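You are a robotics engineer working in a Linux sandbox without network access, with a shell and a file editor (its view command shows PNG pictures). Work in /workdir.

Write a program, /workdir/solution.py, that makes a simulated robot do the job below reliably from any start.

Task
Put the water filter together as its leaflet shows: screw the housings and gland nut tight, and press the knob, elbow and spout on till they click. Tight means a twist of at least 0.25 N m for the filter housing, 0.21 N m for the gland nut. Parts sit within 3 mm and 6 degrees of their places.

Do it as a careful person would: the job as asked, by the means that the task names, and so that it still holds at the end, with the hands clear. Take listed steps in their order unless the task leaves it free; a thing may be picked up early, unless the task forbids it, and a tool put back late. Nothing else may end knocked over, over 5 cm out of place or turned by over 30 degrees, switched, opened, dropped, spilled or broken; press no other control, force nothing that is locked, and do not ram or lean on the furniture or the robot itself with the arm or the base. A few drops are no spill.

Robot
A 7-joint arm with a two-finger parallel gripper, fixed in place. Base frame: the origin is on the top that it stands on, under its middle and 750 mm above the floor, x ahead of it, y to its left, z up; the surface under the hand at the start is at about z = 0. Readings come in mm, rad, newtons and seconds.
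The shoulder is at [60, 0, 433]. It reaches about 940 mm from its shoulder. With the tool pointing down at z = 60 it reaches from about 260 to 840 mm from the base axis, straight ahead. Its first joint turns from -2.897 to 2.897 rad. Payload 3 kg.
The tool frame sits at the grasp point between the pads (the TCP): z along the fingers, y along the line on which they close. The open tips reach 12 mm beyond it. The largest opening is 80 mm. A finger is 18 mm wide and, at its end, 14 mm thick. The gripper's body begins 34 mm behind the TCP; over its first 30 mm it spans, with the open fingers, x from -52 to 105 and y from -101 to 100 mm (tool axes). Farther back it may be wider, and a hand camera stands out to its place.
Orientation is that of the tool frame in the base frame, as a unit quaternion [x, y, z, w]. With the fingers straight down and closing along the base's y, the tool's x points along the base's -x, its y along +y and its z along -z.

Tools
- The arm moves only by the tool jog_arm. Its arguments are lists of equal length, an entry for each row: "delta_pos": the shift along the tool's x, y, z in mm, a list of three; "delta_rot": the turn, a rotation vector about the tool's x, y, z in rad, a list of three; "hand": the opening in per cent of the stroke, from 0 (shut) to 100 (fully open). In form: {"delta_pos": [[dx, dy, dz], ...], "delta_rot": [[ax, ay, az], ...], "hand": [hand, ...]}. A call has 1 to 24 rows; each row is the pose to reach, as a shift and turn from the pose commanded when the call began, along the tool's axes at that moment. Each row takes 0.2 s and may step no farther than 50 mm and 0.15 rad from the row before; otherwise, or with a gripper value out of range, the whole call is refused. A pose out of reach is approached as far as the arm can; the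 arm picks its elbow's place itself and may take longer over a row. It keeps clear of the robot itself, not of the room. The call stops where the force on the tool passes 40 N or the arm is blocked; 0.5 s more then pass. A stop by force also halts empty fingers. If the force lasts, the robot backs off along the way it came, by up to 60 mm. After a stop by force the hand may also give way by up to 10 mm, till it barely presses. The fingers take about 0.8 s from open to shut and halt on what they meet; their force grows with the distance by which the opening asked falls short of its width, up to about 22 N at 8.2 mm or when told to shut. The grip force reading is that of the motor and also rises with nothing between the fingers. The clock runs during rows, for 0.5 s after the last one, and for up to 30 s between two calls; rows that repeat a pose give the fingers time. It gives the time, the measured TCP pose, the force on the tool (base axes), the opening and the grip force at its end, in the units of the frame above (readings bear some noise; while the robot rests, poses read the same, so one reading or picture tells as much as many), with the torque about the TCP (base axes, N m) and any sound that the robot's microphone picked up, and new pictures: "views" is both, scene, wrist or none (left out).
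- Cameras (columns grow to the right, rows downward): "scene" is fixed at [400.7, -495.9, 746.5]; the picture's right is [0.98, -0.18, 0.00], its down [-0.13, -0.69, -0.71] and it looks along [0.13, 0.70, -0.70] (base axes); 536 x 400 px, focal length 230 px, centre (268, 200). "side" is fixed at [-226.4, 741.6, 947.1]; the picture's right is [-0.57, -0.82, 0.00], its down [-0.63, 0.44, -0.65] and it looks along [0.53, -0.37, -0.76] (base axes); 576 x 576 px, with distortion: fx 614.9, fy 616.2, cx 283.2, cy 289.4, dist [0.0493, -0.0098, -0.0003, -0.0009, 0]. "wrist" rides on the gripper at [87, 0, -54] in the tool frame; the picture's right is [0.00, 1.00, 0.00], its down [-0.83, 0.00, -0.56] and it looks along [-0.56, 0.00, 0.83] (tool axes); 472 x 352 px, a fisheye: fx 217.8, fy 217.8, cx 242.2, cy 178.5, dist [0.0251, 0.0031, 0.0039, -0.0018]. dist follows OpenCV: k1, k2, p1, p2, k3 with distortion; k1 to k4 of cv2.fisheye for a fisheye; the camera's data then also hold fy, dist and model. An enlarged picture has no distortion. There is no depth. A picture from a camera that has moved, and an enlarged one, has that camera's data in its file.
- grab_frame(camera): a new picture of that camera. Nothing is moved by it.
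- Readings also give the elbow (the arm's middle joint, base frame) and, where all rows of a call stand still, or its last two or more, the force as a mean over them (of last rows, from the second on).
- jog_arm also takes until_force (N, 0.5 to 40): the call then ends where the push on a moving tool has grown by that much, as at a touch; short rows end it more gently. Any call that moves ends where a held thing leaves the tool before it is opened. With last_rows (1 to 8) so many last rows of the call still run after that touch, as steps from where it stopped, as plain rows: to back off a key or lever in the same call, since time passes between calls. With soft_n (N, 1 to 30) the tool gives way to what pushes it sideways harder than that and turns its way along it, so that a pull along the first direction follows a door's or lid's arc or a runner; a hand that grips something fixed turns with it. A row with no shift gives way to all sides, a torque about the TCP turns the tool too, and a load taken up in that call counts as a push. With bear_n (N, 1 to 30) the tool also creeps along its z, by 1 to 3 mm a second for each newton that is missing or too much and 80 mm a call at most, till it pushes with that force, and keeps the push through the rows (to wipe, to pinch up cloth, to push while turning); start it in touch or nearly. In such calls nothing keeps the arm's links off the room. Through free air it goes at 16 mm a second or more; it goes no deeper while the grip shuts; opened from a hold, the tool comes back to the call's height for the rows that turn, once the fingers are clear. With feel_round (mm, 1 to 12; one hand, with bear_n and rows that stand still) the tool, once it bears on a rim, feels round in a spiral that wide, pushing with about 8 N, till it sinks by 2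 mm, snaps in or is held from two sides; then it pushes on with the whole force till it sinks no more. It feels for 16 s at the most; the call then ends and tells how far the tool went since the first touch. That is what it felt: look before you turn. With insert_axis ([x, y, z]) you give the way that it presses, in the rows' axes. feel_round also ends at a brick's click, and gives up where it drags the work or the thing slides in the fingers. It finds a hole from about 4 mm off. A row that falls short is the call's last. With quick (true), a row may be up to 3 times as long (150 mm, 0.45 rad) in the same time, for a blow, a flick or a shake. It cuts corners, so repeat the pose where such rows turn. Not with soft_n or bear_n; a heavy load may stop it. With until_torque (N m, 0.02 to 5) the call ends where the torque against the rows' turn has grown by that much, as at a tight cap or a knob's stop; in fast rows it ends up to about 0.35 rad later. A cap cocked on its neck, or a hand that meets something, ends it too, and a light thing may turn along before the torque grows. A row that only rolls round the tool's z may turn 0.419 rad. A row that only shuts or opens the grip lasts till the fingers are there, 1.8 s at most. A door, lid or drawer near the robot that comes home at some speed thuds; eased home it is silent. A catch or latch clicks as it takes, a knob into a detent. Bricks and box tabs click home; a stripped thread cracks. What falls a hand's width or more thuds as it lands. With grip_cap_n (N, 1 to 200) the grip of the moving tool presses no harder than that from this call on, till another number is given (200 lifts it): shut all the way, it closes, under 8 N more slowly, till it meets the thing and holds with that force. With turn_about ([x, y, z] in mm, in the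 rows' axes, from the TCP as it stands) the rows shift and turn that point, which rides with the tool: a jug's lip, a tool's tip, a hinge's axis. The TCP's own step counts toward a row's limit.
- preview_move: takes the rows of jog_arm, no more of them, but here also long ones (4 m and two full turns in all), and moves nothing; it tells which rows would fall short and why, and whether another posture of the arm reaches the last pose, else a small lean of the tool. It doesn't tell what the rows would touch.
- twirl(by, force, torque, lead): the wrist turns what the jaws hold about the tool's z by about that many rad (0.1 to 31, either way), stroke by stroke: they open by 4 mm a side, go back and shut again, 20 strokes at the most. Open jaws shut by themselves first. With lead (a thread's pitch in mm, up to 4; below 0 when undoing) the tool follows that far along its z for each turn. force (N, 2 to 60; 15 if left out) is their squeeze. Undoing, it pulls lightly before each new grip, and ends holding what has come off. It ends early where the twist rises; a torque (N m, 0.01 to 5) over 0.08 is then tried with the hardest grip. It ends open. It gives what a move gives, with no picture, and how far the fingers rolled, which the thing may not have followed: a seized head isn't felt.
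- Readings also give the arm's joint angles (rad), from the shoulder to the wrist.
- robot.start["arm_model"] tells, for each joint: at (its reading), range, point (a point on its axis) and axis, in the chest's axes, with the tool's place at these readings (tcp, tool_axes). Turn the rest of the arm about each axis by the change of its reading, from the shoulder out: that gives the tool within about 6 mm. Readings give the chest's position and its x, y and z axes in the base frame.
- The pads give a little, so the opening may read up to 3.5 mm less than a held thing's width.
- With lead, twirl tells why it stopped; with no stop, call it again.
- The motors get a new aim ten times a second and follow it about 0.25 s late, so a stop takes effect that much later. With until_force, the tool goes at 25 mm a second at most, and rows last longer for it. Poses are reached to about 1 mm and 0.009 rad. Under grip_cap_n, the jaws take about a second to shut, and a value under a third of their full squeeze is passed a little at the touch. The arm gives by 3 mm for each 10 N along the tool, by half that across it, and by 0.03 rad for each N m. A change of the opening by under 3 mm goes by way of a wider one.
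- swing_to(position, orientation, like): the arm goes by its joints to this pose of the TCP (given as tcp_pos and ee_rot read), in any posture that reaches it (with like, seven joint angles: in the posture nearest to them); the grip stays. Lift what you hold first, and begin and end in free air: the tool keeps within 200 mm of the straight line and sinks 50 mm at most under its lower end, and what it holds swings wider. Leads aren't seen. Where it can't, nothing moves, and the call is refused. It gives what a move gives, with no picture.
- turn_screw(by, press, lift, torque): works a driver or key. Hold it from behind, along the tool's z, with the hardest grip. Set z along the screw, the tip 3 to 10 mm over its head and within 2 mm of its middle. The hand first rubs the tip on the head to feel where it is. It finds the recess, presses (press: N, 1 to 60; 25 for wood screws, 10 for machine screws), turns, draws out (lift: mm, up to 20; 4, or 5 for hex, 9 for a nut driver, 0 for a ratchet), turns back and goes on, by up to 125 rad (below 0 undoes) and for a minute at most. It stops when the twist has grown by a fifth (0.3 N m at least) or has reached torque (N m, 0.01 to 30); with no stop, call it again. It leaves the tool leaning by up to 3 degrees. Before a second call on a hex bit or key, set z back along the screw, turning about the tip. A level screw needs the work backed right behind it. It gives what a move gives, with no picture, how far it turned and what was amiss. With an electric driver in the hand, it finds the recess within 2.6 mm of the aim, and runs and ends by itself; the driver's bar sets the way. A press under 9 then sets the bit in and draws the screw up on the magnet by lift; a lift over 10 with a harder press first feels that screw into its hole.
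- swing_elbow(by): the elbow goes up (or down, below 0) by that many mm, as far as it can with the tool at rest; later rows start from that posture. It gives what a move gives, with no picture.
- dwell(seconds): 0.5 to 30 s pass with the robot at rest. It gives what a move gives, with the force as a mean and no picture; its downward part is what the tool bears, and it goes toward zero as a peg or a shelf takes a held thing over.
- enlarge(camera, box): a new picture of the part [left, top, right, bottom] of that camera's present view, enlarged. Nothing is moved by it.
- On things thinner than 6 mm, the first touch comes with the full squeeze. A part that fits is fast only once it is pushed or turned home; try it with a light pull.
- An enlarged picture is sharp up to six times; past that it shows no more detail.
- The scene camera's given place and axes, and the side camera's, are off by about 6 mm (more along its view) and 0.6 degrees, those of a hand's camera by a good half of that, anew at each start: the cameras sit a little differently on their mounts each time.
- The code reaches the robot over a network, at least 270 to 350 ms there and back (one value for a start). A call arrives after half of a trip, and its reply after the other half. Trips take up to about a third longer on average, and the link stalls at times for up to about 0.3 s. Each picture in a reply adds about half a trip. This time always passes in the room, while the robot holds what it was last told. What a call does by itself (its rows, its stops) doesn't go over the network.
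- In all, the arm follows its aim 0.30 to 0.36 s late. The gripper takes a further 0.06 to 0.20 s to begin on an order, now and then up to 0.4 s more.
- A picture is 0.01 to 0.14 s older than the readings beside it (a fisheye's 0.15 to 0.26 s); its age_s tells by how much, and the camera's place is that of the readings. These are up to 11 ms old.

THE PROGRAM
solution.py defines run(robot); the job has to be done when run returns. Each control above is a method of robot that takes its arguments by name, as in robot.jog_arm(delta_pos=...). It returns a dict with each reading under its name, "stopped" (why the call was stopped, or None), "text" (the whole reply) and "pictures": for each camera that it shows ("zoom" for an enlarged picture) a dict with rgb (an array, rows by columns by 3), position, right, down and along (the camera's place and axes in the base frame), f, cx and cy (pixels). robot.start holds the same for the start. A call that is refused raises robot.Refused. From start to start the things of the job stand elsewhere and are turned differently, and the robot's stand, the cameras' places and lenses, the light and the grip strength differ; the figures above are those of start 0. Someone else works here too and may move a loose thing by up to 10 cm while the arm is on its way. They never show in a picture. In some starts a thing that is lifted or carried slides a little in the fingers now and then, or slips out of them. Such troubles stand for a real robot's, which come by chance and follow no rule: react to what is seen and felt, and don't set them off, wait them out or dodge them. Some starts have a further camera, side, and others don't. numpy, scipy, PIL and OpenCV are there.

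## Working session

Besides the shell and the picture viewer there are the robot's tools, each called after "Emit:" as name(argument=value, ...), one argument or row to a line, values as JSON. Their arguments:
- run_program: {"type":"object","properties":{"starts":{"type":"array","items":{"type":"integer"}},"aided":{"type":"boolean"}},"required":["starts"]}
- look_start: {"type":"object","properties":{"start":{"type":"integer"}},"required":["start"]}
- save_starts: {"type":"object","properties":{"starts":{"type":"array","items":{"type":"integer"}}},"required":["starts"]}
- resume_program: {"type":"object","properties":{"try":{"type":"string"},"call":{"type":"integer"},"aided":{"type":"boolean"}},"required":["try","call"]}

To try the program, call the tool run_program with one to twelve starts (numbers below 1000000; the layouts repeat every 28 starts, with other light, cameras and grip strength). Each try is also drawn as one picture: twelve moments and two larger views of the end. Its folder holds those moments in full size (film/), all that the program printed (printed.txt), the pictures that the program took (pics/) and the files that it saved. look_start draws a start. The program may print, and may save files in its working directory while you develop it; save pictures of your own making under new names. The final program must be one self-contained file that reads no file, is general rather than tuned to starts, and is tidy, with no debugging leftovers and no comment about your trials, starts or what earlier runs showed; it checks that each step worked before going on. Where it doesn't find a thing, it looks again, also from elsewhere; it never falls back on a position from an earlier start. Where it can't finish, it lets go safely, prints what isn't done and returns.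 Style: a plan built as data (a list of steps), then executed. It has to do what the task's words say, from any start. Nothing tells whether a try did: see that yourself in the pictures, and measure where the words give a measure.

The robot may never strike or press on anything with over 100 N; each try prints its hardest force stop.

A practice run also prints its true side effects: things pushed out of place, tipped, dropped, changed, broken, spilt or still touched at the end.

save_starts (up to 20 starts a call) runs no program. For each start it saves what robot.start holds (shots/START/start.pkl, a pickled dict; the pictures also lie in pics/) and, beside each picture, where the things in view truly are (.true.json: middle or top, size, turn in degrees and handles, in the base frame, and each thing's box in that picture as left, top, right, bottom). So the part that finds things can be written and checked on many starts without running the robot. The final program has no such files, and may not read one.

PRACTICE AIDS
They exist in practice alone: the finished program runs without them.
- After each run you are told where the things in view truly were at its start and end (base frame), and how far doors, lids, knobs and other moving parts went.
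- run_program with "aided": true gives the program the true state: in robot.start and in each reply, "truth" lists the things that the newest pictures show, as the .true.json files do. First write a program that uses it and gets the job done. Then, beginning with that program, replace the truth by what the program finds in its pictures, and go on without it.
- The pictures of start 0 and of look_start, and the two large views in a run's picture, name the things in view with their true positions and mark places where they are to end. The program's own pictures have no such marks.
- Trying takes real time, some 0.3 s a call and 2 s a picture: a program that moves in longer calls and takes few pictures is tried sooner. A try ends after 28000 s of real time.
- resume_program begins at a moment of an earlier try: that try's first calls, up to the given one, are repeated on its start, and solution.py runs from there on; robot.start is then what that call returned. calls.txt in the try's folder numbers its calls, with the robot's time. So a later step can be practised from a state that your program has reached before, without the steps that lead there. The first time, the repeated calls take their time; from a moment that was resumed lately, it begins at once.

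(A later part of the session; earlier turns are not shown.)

```bash
cd /workdir && ls src dev tmp runs | head -150 && wc -l src/*
```

```text
dev:
core.py
d1.py
data.py
e1.py
kin.py
layouts.py
logproxy.py
map.py
meas.py
survey.py
x1.py
x2.py
xhead.py

runs:
003_start0
004_start17
005_start17
006_start0
007_start0
008_start0
009_start17
010_start12
011_start12
012_start12
013_start12
014_start12
015_start12
016_start12
017_start12
018_start12
019_start12
020_start12
021_start12
022_start12
023_start12
024_start0
024_start1
024_start2
025_start0
025_start1
025_start10
025_start11
025_start2
025_start3
025_start4
025_start5
025_start6
025_start7
025_start8
025_start9
026_start12
027_start12
028_start12
028_start13
028_start14
028_start15
028_start16
028_start17
028_start18
028_start19
028_start20
028_start21

src:
10_geometry.py
20_kinematics.py
25_outline.py
30_parts.py
40_arm.py
45_vision.py
47_room.py
50_planner.py
60_scout.py
70_grips.py
80_fitter.py
90_plan.py

tmp:
a.png
b.png
bases.pkl
lib.py
m1.py
m2.py
m3.py
m4.py
o.txt
o1
o2
room0.pkl
room1.pkl
room10.pkl
room11.pkl
room2.pkl
room3.pkl
room4.pkl
room5.pkl
room6.pkl
room7.pkl
room8.pkl
room9.pkl
s.py
t.py
t1.py
t2.py
t3.py
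t4.py
t5.py
t6.py
t7.py
v.py
  176 src/10_geometry.py
  137 src/20_kinematics.py
   71 src/25_outline.py
  160 src/30_parts.py
   68 src/40_arm.py
  198 src/45_vision.py
   86 src/47_room.py
  142 src/50_planner.py
  130 src/60_scout.py
   96 src/70_grips.py
  242 src/80_fitter.py
   78 src/90_plan.py
 1584 total
```

```bash
cd /workdir && cat src/10_geometry.py src/20_kinematics.py src/30_parts.py src/40_arm.py
```

```text
"""Assemble the water filter as its leaflet shows.

Lengths are in mm and angles in rad. Poses are 4x4 matrices in the robot's base frame.
The hand camera finds the filter base, is calibrated on it, and then finds every part by
fitting the part's outline to the picture. Grips and arm postures are chosen against a
model of the room, and each part is checked by feel and by sight once it is on.
"""
import heapq
import math
from dataclasses import dataclass, field, replace

import cv2
import numpy as np
from scipy.spatial.transform import Rotation

X, Y, Z = np.eye(3)
DEG = math.pi / 180


class Trouble(Exception):
    """An action did not work; the step may be tried again."""


# ---------------------------------------------------------------- poses and solids

def unit(v):
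    v = np.asarray(v, float)
    return v / (np.linalg.norm(v, axis=-1, keepdims=True) + 1e-12)


def shift(*v):
    """A translation, given as x, y, z or as an array of vectors."""
    v = np.asarray(v[0] if len(v) == 1 else v, float)
    T = np.tile(np.eye(4), v.shape[:-1] + (1, 1))
    T[..., :3, 3] = v
    return T


def turn(axis, angle=1.0):
    """A rotation about an axis; either may be an array of them."""
    v = np.asarray(axis, float) * np.asarray(angle, float)[..., None]
    T = shift(np.zeros(v.shape))
    T[..., :3, :3] = Rotation.from_rotvec(v.reshape(-1, 3)).as_matrix().reshape(v.shape + (3,))
    return T


def inverse(T):
    out = shift(-np.einsum("...ji,...j->...i", T[..., :3, :3], T[..., :3, 3]))
    out[..., :3, :3] = np.swapaxes(T[..., :3, :3], -1, -2)
    return out


def apply(T, points):
    return np.asarray(points, float) @ np.swapaxes(T[..., :3, :3], -1, -2) + (
        T[..., None, :3, 3] if np.ndim(points) > 1 else T[..., :3, 3])


def rotvec(T):
    return Rotation.from_matrix(T[..., :3, :3]).as_rotvec()


def heading(v):
    return math.atan2(v[1], v[0])


def wrap(angle):
    return (angle + math.pi) % math.tau - math.pi


def between(u, v):
    return math.acos(np.clip(unit(u) @ unit(v), -1, 1))


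def aligning(u, v):
    """The smallest rotation that takes direction u to direction v."""
    axis = np.cross(u, v)
    if np.linalg.norm(axis) < 1e-9:
        axis = np.cross(u, X if abs(unit(u)[0]) < 0.9 else Y)
    return turn(unit(axis), between(u, v))


def about(point, rotation):
    return shift(point) @ rotation @ shift(-np.asarray(point, float))


def blend(A, B, shares):
    """Poses on the straight way from A to B."""
    shares = np.asarray(shares, float)
    T = A @ turn(rotvec(inverse(A) @ B), shares)
    T[..., :3, 3] = A[:3, 3] + shares[..., None] * (B[:3, 3] - A[:3, 3])
    return T


def apart(A, B, lever=100.0):
    """How far poses are from one another, a turn counting as at the end of a lever."""
    step = inverse(A) @ B
    return np.hypot(np.linalg.norm(step[..., :3, 3], axis=-1), lever * np.linalg.norm(rotvec(step), axis=-1))


@dataclass
class Solid:
    """A box, or a cylinder along its z, given by the pose of its middle and its half sizes."""
    pose: np.ndarray
    half: np.ndarray
    round: bool = False
    colour: str = None
    rims: bool = True
    bevel: float = 0.0

    def moved(self, T):
        return replace(self, pose=T @ self.pose)

    def distance(self, points):
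        local = np.abs((points - self.pose[:3, 3]) @ self.pose[:3, :3])
        if self.round:
            a, b = np.hypot(local[..., 0], local[..., 1]) - self.half[0], local[..., 2] - self.half[2]
            return np.hypot(np.maximum(a, 0), np.maximum(b, 0)) + np.minimum(np.maximum(a, b), 0)
        a, b, c = np.moveaxis(local - self.half, -1, 0)
        outside = np.sqrt(np.maximum(a, 0) ** 2 + np.maximum(b, 0) ** 2 + np.maximum(c, 0) ** 2)
        return outside + np.minimum(np.maximum(np.maximum(a, b), c), 0)

    def blocks(self, points, eye, shrink):
        p = (points - self.pose[:3, 3]) @ self.pose[:3, :3]
        d = (eye - points) @ self.pose[:3, :3] + 1e-9
        half = np.maximum(self.half - shrink - 0.3 * self.bevel, 1e-3)
        t0, t1 = (-half - p) / d, (half - p) / d
        enter, leave = np.minimum(t0, t1).max(-1), np.maximum(t0, t1).min(-1)
        if self.round:
            a, b = (d[..., :2] ** 2).sum(-1), (p[..., :2] * d[..., :2]).sum(-1)
            root = np.sqrt(np.maximum(b * b - a * ((p[..., :2] ** 2).sum(-1) - half[0] ** 2), 0))
            enter, leave = np.maximum(enter, (-b - root) / a), np.minimum(leave, (root - b) / a)
        return np.maximum(enter, 0) < np.minimum(leave, 1)


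def box(x, y, z, colour=None, bevel=0.0):
    low, high = np.array([x, y, z], float).T
    return Solid(shift((low + high) / 2), (high - low) / 2, False, colour, bevel=bevel)


def rod(a, b, radius, colour=None, rims=True):
    a, b = np.array(a, float), np.array(b, float)
    half = np.array([radius, radius, np.linalg.norm(b - a) / 2])
    return Solid(shift((a + b) / 2) @ aligning(Z, b - a), half, True, colour, rims)


def post(z0, z1, radius, colour=None, at=(0, 0)):
    return rod((*at, z0), (*at, z1), radius, colour)


def disc(z, radius, colour=None, at=(0, 0)):
    return post(z, z + 0.01, radius, colour, at)


def hidden(points, eye, solids, shrink=0.3):
    """Whether any of the solids stands between each point and the eye."""
    found = np.zeros(points.shape[:-1], bool)
    for solid in solids:
        if solid.half[2] > 0.1:
            found |= solid.blocks(points, eye, shrink)
    return found


def gaps(centres, radii, solids, enough=50.0):
    """The gaps (n, solids) between sets of spheres (n, k, 3) and the solids, counted up to `enough`."""
    found = np.full((len(centres), len(solids) + 1), enough)
    middle = centres.mean(1)
    spread = (np.linalg.norm(centres - middle[:, None], axis=-1) + radii).max(-1) + enough
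    for k, solid in enumerate(solids):
        near = solid.distance(middle) < spread
        if near.any():
            found[near, k] = np.minimum((solid.distance(centres[near]) - radii).min(-1), enough)
    return found


def clearance(centres, radii, solids):
    return gaps(centres, radii, solids).min(-1)

# ---------------------------------------------------------------- the robot's shape and joints

SHOULDER = np.array([60.0, 0.0, 433.0])
LINKS = [(0, 0, 0), (0, 0, -1), (0, 316, 1), (82.5, 0, 1), (-82.5, 384, -1), (0, 0, 1), (88, 0, 1)]
LOW = np.array([-2.862, -1.728, -2.862, 0.105, -2.862, -0.576, -3.648])
HIGH = np.array([2.862, 1.728, 2.862, 3.037, 2.862, 3.124, 2.077])
WRIST_TO_TCP = 207.0
STROKE = 80.0
DOWN = turn(Y, math.pi)
CAMERA = shift(87, 0, -53.6) @ turn(Y, -34.17 * DEG) @ turn(Z, math.pi / 2)

STAND = [box((-200, 146), (-136, 211), (70, 100)), post(0, 70, 95), post(100, 1300, 30, at=(-160, 168)),
         post(100, 200, 72, at=(60, 0)), box((-95, 60), (-70, 70), (100, 185)), post(200, 433, 60, at=(60, 0))]

ARM_BALLS = np.array([  # link, centre in the link's frame, radius
    (1, 0, -75, 0, 58), (1, 0, -30, 0, 60), (1, 0, -35, -70, 56),
    (2, 0, 0, 30, 60), (2, 0, 0, 75, 58), (2, 0, -65, 35, 56), (2, 0, -120, 0, 58), (2, 0, -170, 0, 58),
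    (3, 0, 0, -60, 56), (3, 0, 0, -105, 58), (3, 82, 60, 0, 54), (3, 82, 20, 0, 55), (3, 40, 25, -35, 55),
    (4, 0, 0, 20, 55), (4, 0, 0, 60, 54), (4, -82, 100, 0, 57), (4, -82, 60, 0, 55), (4, -40, 35, 25, 55),
    (5, 0, 30, 0, 50), (5, 0, 78, 0, 50), (5, 0, 0, -225, 57), (5, 0, 45, -180, 46), (5, 0, 72, -135, 35),
    (5, 0, 85, -95, 33), (5, 0, 92, -55, 35),
    (6, 0, 0, 5, 50), (6, 88, 35, 0, 46), (6, 88, 0, 0, 46), (6, 88, -22, 0, 45), (6, 45, 10, 5, 47)], float)
ARM_LINK = ARM_BALLS[:, 0].astype(int)

HAND_BALLS = np.array(
    [(0, y, -54, 20) for y in np.linspace(-81, 81, 9)]
    + [(0, y, z, 24) for y in np.linspace(-76, 78, 7) for z in (-72, -90)]
    + [(x, y, -40, 6) for y in np.linspace(-92, 92, 13) for x in (-14, 14)]
    + [(-41, y, z, 12) for y in (-4, 4) for z in (-58, -70)]
    + [(-50, y, z, 3) for y in (-13, 13) for z in (-49, -64, -79)]
    + [(93, 0, -66, 15), (42, 0, -89, 9), (57, 0, -83, 9), (72, 0, -76, 9)]
    + [(x, y, z, 2) for x, z in ((76, -62), (97, -51), (109, -70), (91, -81)) for y in (-11, 11)]
    + [(0, 0, -138, 46), (-14, -64, -131, 24), (14, -64, -131, 24), (0, 90, -115, 15)]
    + [(33 * math.cos(a), 33 * math.sin(a), -121, 12) for a in np.arange(8) * math.tau / 8], float)
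FINGER_BALLS = np.array(
    [(x, y, z, 2) for x in (-7, 7) for y in (2, 12) for z in (-4, 9.7)] + [(0, 7, 3, 7), (0, 2, 9.7, 2), (0, 12, 9.7, 2)]
    + [(x, 12.5, -15, 6.5) for x in (-4, 4)] + [(x, 18, -28, 7.5) for x in (-4, 4)], float)


def hand_balls(gap):
    """Spheres (x, y, z, radius) that fill the hand, in the tool frame, at this opening."""
    finger = FINGER_BALLS + (0, gap / 2, 0, 0)
    return np.concatenate([HAND_BALLS, finger, finger * (1, -1, 1, 1)])


def hand_solids(gap):
    """What of the hand can stand in its camera's way, in the tool frame."""
    finger = [box((-10, 10), (gap / 2, gap / 2 + 15), (-10, 12.5)), box((-12, 12), (gap / 2 + 3, gap / 2 + 26), (-36, -8))]
    return [box((-24, 24), (-102, 102), (-100, -33))] + finger + [solid.moved(turn(Z, math.pi)) for solid in finger]


def spin(angle):
    c, s = np.cos(angle), np.sin(angle)
    R = np.zeros(np.shape(angle) + (3, 3))
    R[..., 0, 0], R[..., 0, 1], R[..., 1, 0], R[..., 1, 1], R[..., 2, 2] = c, -s, s, c, 1
    return R


def link_frames(q):
    """Poses of the seven links and of the tool, for joint readings (..., 7)."""
    angles = np.asarray(q, float) * (1, 1, 1, -1, 1, -1, 1) + (0, 0, 0, 0, 0, math.pi, 0)
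    T, frames = shift(SHOULDER), []
    for i, (a, d, quarter) in enumerate(LINKS):
        joint = shift(np.zeros(angles.shape[:-1] + (3,)) + (a, 0, d))
        joint[..., :3, :3] = spin(angles[..., i])
        T = T @ LINK_TWIST[quarter] @ joint
        frames.append(T)
    return np.stack(frames + [T @ FLANGE], -3)


LINK_TWIST = {quarter: turn(X, quarter * math.pi / 2) for quarter in (-1, 0, 1)}
FLANGE = shift(0, 0, WRIST_TO_TCP) @ turn(Z, math.pi)


def postures(T, count=48):
    """All joint settings that reach the tool poses T (n, 4, 4), and the index of the pose for each."""
    q7 = np.linspace(LOW[6] + 0.06, HIGH[6] - 0.06, count) + np.zeros((len(T), 1))
    tip = LINK_TWIST[1][:3, :3]
    R7 = (T[:, :3, :3] * (-1, -1, 1))[:, None]
    R6 = R7 @ spin(-q7) @ tip.T
    wrist = T[:, None, :3, 3] - WRIST_TO_TCP * R7[..., 2] - 88 * R6[..., 0]
    back = np.einsum("...ji,...j->...i", R6, SHOULDER - wrist)
    upper, fore = math.hypot(316, 82.5), math.hypot(384, 82.5)
    cos4 = (upper ** 2 + fore ** 2 - (back ** 2).sum(-1)) / (2 * upper * fore)
    q4 = math.pi + math.atan2(82.5, 316) + math.atan2(82.5, 384) - np.arccos(np.clip(cos4, -1, 1))
    vx = 82.5 - 82.5 * np.cos(q4) + 316 * np.sin(q4)
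    vy = -384 - 82.5 * np.sin(q4) - 316 * np.cos(q4)
    sin5 = back[..., 2] / vx
    solvable = (np.abs(cos4) < 1) & (np.abs(sin5) < 1)
    index = np.nonzero(solvable)[0]
    R6, back, q4, q7, vx, vy, sin5 = (a[solvable] for a in (R6, back, q4, q7, vx, vy, sin5))
    found = []
    for q5 in (np.arcsin(sin5), wrap(math.pi - np.arcsin(sin5))):
        bend = np.arctan2(vy, vx * np.cos(q5)) - np.arctan2(back[:, 1], back[:, 0])
        R3 = R6 @ spin(-bend) @ tip.T @ spin(-q5) @ tip @ spin(q4) @ tip.T
        q1, q2 = np.arctan2(R3[:, 1, 2], R3[:, 0, 2]), np.arccos(np.clip(R3[:, 2, 2], -1, 1))
        q3, q6 = np.arctan2(R3[:, 2, 1], -R3[:, 2, 0]), wrap(math.pi - bend - 1.3) + 1.3
        found.append(np.stack([q1, q2, q3, q4, q5, q6, q7], -1))
        found.append(np.stack([wrap(q1 + math.pi), -q2, wrap(q3 + math.pi), q4, q5, q6, q7], -1))
    q, index = np.concatenate(found), np.tile(index, 4)
    allowed = (joint_room(q) > 0) & (np.abs(q[:, 2]) < 1.8)
    return q[allowed], index[allowed]


def joint_room(q):
    return np.minimum(q - LOW, HIGH - q).min(-1)


def follow(q, target):
    """The least change of the joints q (n, 7) that takes the tool to a nearby pose; NaN if none does."""
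    q, lost = np.nan_to_num(q), np.isnan(q).any(-1)
    for _ in range(4):
        frames = link_frames(q)
        tool, axes = frames[:, 7], frames[:, :7, :3, 2] * np.array([1, 1, 1, -1, 1, -1, 1])[:, None]
        J = np.concatenate([np.cross(axes, tool[:, None, :3, 3] - frames[:, :7, :3, 3]) / 300, axes], -1)
        twist = np.cross(tool[:, :3, :3], target[..., :3, :3], axis=-2).sum(-1) / 2
        error = np.concatenate([(target[..., :3, 3] - tool[:, :3, 3]) / 300, twist], -1)
        q += (J @ np.linalg.solve(np.swapaxes(J, 1, 2) @ J + 1e-4 * np.eye(6), error[..., None]))[..., 0]
    q[lost | (np.abs(error).max(-1) > 0.003)] = np.nan
    return q


def arm_gaps(q, solids, balls):
    """For joints q (n, 7): the arm's gap to the room, and the gap of arm and hand to the robot itself."""
    frames = link_frames(q)
    links = frames[:, ARM_LINK - 1]
    centres = np.einsum("nkij,kj->nki", links[..., :3, :3], ARM_BALLS[:, 1:4]) + links[..., :3, 3]
    radii = ARM_BALLS[:, 4]
    moving, near, far = ARM_LINK >= 3, ARM_LINK <= 2, ARM_LINK >= 5
    outer = np.concatenate([centres[:, far], apply(frames[:, 7], balls[:, :3])], 1)
    outer_radii = np.concatenate([radii[far], balls[:, 3]])
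    own = np.minimum(clearance(centres[:, moving], radii[moving], STAND), clearance(outer, outer_radii, STAND[2:]))
    for k in np.flatnonzero(near):
        apart = np.linalg.norm(outer - centres[:, k, None], axis=-1) - outer_radii - radii[k]
        own = np.minimum(own, apart.min(-1))
    return clearance(centres[:, moving], radii[moving], solids), own


# ---------------------------------------------------------------- the kit and the room

@dataclass
class Mark:
    """A round spot of colour that a thing shows, the points at which it may be centred, and what is around it."""
    colour: str
    radius: float
    points: list
    around: str = "wood"


@dataclass
class Hold:
    """A way to hold a part: the tool's pose in the part's frame, the width held, and how awkward it is."""
    tool: np.ndarray
    width: float
    cost: float


@dataclass(eq=False)
class Kind:
    """A kind of thing, with its foot at the origin and z up, as it sits when it is on."""
    solids: list          # the room that it takes up
    shape: list           # its edges and colours
    marks: list
    rests: np.ndarray     # how it can rest on a level surface
    holds: list = ()
    symmetric: bool = True

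    def __post_init__(self):
        self.outline = Outline(self.shape)
        self.balls = np.concatenate([fill(solid) for solid in self.solids])
        centres, radii = self.balls[:, :3], self.balls[:, 3:]
        self.middle = ((centres - radii).min(0) + (centres + radii).max(0)) / 2
        self.spins = headings(36 if self.symmetric else 1)
        self.holds = sorted((hold for hold in self.holds if self.clears_palm(hold)), key=lambda hold: hold.cost)

    def clears_palm(self, hold):
        return clearance(apply(hold.tool[None], HAND_BALLS[:, :3]), HAND_BALLS[:, 3], self.solids)[0] > 1


def holds(width, height, leans, cost=0.0, out=0.0, yaws=(0,), at=0.0):
    """Holds that close square to the part's axis and lean to either side of it (degrees).
    The TCP is `out` from the axis on the side of the lean, so that the tips clear the table under a lying part."""
    return [Hold(shift(at, 0, height) @ turn(Z, yaw * DEG) @ shift(side * out, 0, 0) @ turn(Y, side * lean * DEG) @ DOWN,
                 width, cost + lean / 10)
            for lean in leans for side in ((1, -1) if lean else (1,)) for yaw in yaws]


def fill(solid):
    """Spheres (x, y, z, radius) that roughly fill a solid."""
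    radius, _, half = solid.half
    r = min(radius, half, 9.0)
    count = 1 if radius - r < 0.5 else 12
    ring = [((radius - r) * math.cos(a), (radius - r) * math.sin(a)) for a in np.arange(count) * math.tau / count]
    centres = [(x, y, z) for x, y in ring for z in np.linspace(r - half, half - r, int((half - r) / r + 1.9))]
    return np.column_stack([apply(solid.pose, centres), np.full(len(centres), r)])


def on_axis(*heights):
    return np.outer(heights, Z)


def headings(count):
    return turn(Z, np.arange(count) * math.tau / count)


def lying(height, sides=(1,)):
    """Poses on the side, with the axis at that height, in all headings."""
    return np.concatenate([headings(20) @ shift(0, 0, height) @ turn(X, side * math.pi / 2) for side in sides])


def standing_or_lying(radius):
    return np.concatenate([headings(1), lying(radius)])


def cartridge(colour):
    return Kind([post(0, 85, 17.7)],
                [post(81, 85, 17.7, "grey"), post(4, 81, 16.8, colour), post(0, 4, 17.7), disc(85, 5.3)],
                [Mark("grey", 17, on_axis(85, 70)), Mark(colour, 16, on_axis(25, 43))], standing_or_lying(17.7),
                holds(33.6, 68, (0, 15, 30)) + holds(33.6, 68, (45, 60), 4))


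def spout():
    arc = [(32.4 * (1 - math.cos(a)), 0, 115.85 + 32.4 * math.sin(a)) for a in np.linspace(0, math.pi, 13)]
    line = [(0, 0, 0), *arc, (64.8, 0, 87)]
    coarse = [line[0], *arc[::3], line[-1]]
    return Kind([rod(a, b, 5.5) for a, b in zip(coarse, coarse[1:])],
                [rod(a, b, 5, "chrome" if min(a[2], b[2]) > 120 else None, False) for a, b in zip(line, line[1:])],
                [Mark("chrome", 6, arc[::3])], lying(5, (-1, 1)),
                holds(10, 125, (0, 15, 30), yaws=(0, 180), at=1.5) + holds(10, 75, (50, 65), 6, 10.3, (90, 270)), symmetric=False)


def elbow():
    solids = [post(16.5, 40, 8, "grey"), post(0, 16.5, 5, "grey"), rod((0, 0, 30.5), (22.6, 0, 30.5), 7.5, "grey"),
              rod((22.6, 0, 30.5), (25, 0, 30.5), 5.9, "blue")]
    return Kind(solids, solids, [Mark("grey", 10, [(3, 0, 28)])], lying(8, (-1, 1)),
                holds(16, 33, (0, 15, 25, 35), yaws=(0, 180), at=2) + holds(33, 32.3, (35, 45, 55), 4, 7.5, (90, 270), 8.5),
                symmetric=False)


RING = Kind([post(0, 4, 27.5)], [post(0, 4, 27.5, "red"), disc(4, 22.5)], [Mark("red", 27, on_axis(4))], headings(1),
            holds(55, 10.7, (0,)) + holds(55, 11.3, (15,), 1) + holds(55, 12.5, (30,), 1) + holds(55, 12.6, (0,), 5))
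HOUSING = Kind([post(0, 116, 27.6), post(116, 120, 24)],
               [post(105, 115.6, 27.3, "blue"), disc(120, 23.5, "blue"), post(19, 105, 26.4), post(0, 19, 27.6, "blue")],
               [Mark("blue", 27, on_axis(120, 105, 90, 75, 60, 45, 30, 15))], standing_or_lying(27.6),
               holds(54.6, 104, (0, 15)) + holds(54.6, 106, (30, 45, 60), 4, 3))
SPINDLE = Kind([post(0, 18, 7), post(18, 44, 3.5)], [post(0, 18, 7, "brass"), post(18, 44, 3.5, "brass")],
               [Mark("brass", 7, on_axis(10, 18))], standing_or_lying(7),
               holds(7, 37, (0, 16, 30)) + holds(7, 38, (45, 60), 4, 8.5))
NUT = Kind([post(0, 14, 15.5)], [disc(14, 15.3, "chrome"), post(0, 14, 15.3), disc(14, 4)],
           [Mark("chrome", 15, on_axis(13))], standing_or_lying(15.5),
           holds(30.6, 15, (0, 12, 20, 30)) + holds(30.6, 15, (42,), 2) + holds(30.6, 10, (50,), 6))
KNOB = Kind([post(0, 19, 14)], [post(0, 15.5, 14, "blue"), disc(19, 11.2, "blue")],
            [Mark("blue", 14, on_axis(12))], standing_or_lying(14),
            holds(28, 15.5, (0, 16, 30)) + holds(28, 12, (45, 60), 4, 1.5))
ELBOW, SPOUT = elbow(), spout()

BASE_TOP = 32.0
BOSSES = [(-100.0, 0.0), (-18.0, 0.0), (64.0, 0.0)]
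INLET, VALVE, OUTLET = (-162.0, 0.0), (140.0, -26.0), (140.0, 30.0)
BASE_SOLIDS = ([post(48.5, 64, 5.3, "blue", at) for at in BOSSES]
               + [post(32, 48, 9.75, "blue", INLET), box((-185, 185), (-55, 55), (0, BASE_TOP), "grey", 4),
                  post(32, 50.5, 10.7, "grey", VALVE), post(32, 50.5, 9.6, "grey", OUTLET)]
               + [post(32, 48.5, 22, "grey", at) for at in BOSSES])
BASE_SHAPE = ([post(48.5, 62, 5.3, "blue", at) for at in BOSSES] + BASE_SOLIDS[3:7] + [post(32, 47, 22, "grey", at) for at in BOSSES]
              + [disc(48, 5.3, at=INLET)])
BASE = Kind(BASE_SOLIDS, BASE_SHAPE, [Mark("blue", 5.3, [(*at, 56) for at in BOSSES[:2]], "grey")], headings(72), symmetric=False)

RING_STANDS, ELBOW_HOLDER, SPOUT_HOLDER = [(-80, -82), (0, -82), (80, -82)], (-60, 83), (75, 83)
BOARD_SOLIDS = [box((-115, 115), (-117.5, 117.5), (0, 10), "brown", 1), post(10, 26, 11, "brown", ELBOW_HOLDER),
                post(10, 18, 13.9, "brown", (-74, 3.5)), post(10, 44, 13, "brown", SPOUT_HOLDER)]
BOARD = Kind(BOARD_SOLIDS + [post(10, 18, 27, at=at) for at in RING_STANDS],
             BOARD_SOLIDS + [post(18, 22, 27.5, "red", at) for at in RING_STANDS] + [disc(26, 5.3, at=ELBOW_HOLDER)],
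             [Mark("red", 27, [(*at, 22) for at in RING_STANDS[:2]])], headings(72), symmetric=False)
HOLDERS = {RING: [shift(*at, 18) for at in RING_STANDS], SPOUT: [shift(*SPOUT_HOLDER, 10) @ turn(Z, math.pi)]}

LEAFLET_FACE = shift(0, -96, 0) @ turn(X, -30 * DEG)
LEAFLET = Kind([box((-212, 212), (-2, 60), (0, 307)).moved(LEAFLET_FACE), box((-212, 212), (-96, 98), (0, 4))],
               [box((-210, 210), (0, 3), (0, 305), "grey").moved(LEAFLET_FACE)], [], headings(1), symmetric=False)
TABLE = box((-2000, 2000), (-2000, 2000), (-100, 0))
WALL = box((-2000, 2000), (420, 600), (0, 2000))


@dataclass(eq=False)
class Thing:
    name: str
    kind: Kind
    pose: np.ndarray = None
    score: float = 0.0    # how well the last pictures bore the pose out
    on: "Thing" = None    # what it has been put on, and moves with

    @property
    def middle(self):
        return apply(self.pose, self.kind.middle)

    def solids(self):
        return [] if self.pose is None else [solid.moved(self.pose) for solid in self.kind.solids]


# ---------------------------------------------------------------- driving the arm

class Arm:
    """The robot's controls in terms of poses. `pose` is the measured one, `aim` the commanded one."""

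    def __init__(self, robot):
        self.robot, self.opening, self.sounds = robot, STROKE, []
        self.read(robot.start)

    def listen(self, reply):
        self.sounds += [line for line in reply.get("text", "").splitlines() if line.startswith("heard")]

    def read(self, reply):
        self.listen(reply)
        self.pose = shift(reply["tcp_pos"])
        self.pose[:3, :3] = Rotation.from_quat(reply["ee_rot"]).as_matrix()
        self.aim = self.pose
        self.joints = np.array(reply["joint angles"], float)
        self.force, self.moment = np.array(reply["wrist_force"], float), np.array(reply["moment"], float)
        self.gap, self.stopped, self.text = reply["finger_gap"], reply.get("stopped") or "", reply.get("text", "")

    def jog(self, poses, openings=None, **options):
        """Pass through the poses, a row for each; tells whether all of them were run."""
        openings = np.minimum(openings or [self.opening] * len(poses), STROKE)
        for first in range(0, len(poses), 24):
            origin, hands = self.aim, openings[first:first + 24]
            rows = inverse(origin) @ np.array(poses[first:first + 24])
            shifts, turns = rows[:, :3, 3].round(1), rotvec(rows).round(3)
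            batch = origin @ shift(shifts) @ turn(turns)
            self.read(self.robot.jog_arm(delta_pos=shifts.tolist(), delta_rot=turns.tolist(),
                                         hand=(100 * hands / STROKE).tolist(), **options))
            self.opening = float(hands[-1])
            if self.stopped or "out of reach" in self.text:
                if "row's line" in self.text:
                    way = np.concatenate([blend(a, b, np.linspace(0, 1, 60)) for a, b in zip([origin, *batch], batch)])
                    self.aim = way[np.argmin(apart(way, self.pose))]
                return False
            if "bear_n" not in options:
                self.aim = batch[-1]
        return True

    def line(self, target, pace=25.0, rest=0, **options):
        """Go straight to a pose at `pace` mm a row, and rest there for some rows."""
        return self.jog(stride(self.aim, target, pace) + [target] * rest, **options)

    def fingers(self, opening):
        self.jog([self.aim], [opening])

    def swing(self, joints):
        """Go to a posture along a straight line of the joints; tells whether it got there."""
        tool = link_frames(joints)[7]
        try:
            self.read(self.robot.swing_to(position=tool[:3, 3].tolist(), like=joints.tolist(),
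                                          orientation=Rotation.from_matrix(tool[:3, :3]).as_quat().tolist()))
        except self.robot.Refused:
            return self.jog(stride(self.aim, self.pose) + list(rows_along(self.joints, [joints])))
        if not self.stopped:
            self.aim = tool
        return not self.stopped


def stride(start, goal, pace=25.0):
    """Rows on the straight way between two poses."""
    step = inverse(start) @ goal
    count = math.ceil(max(np.linalg.norm(step[:3, 3]) / pace, np.linalg.norm(rotvec(step)) / 0.12, 1))
    return list(blend(start, goal, np.arange(1, count + 1) / count))
```

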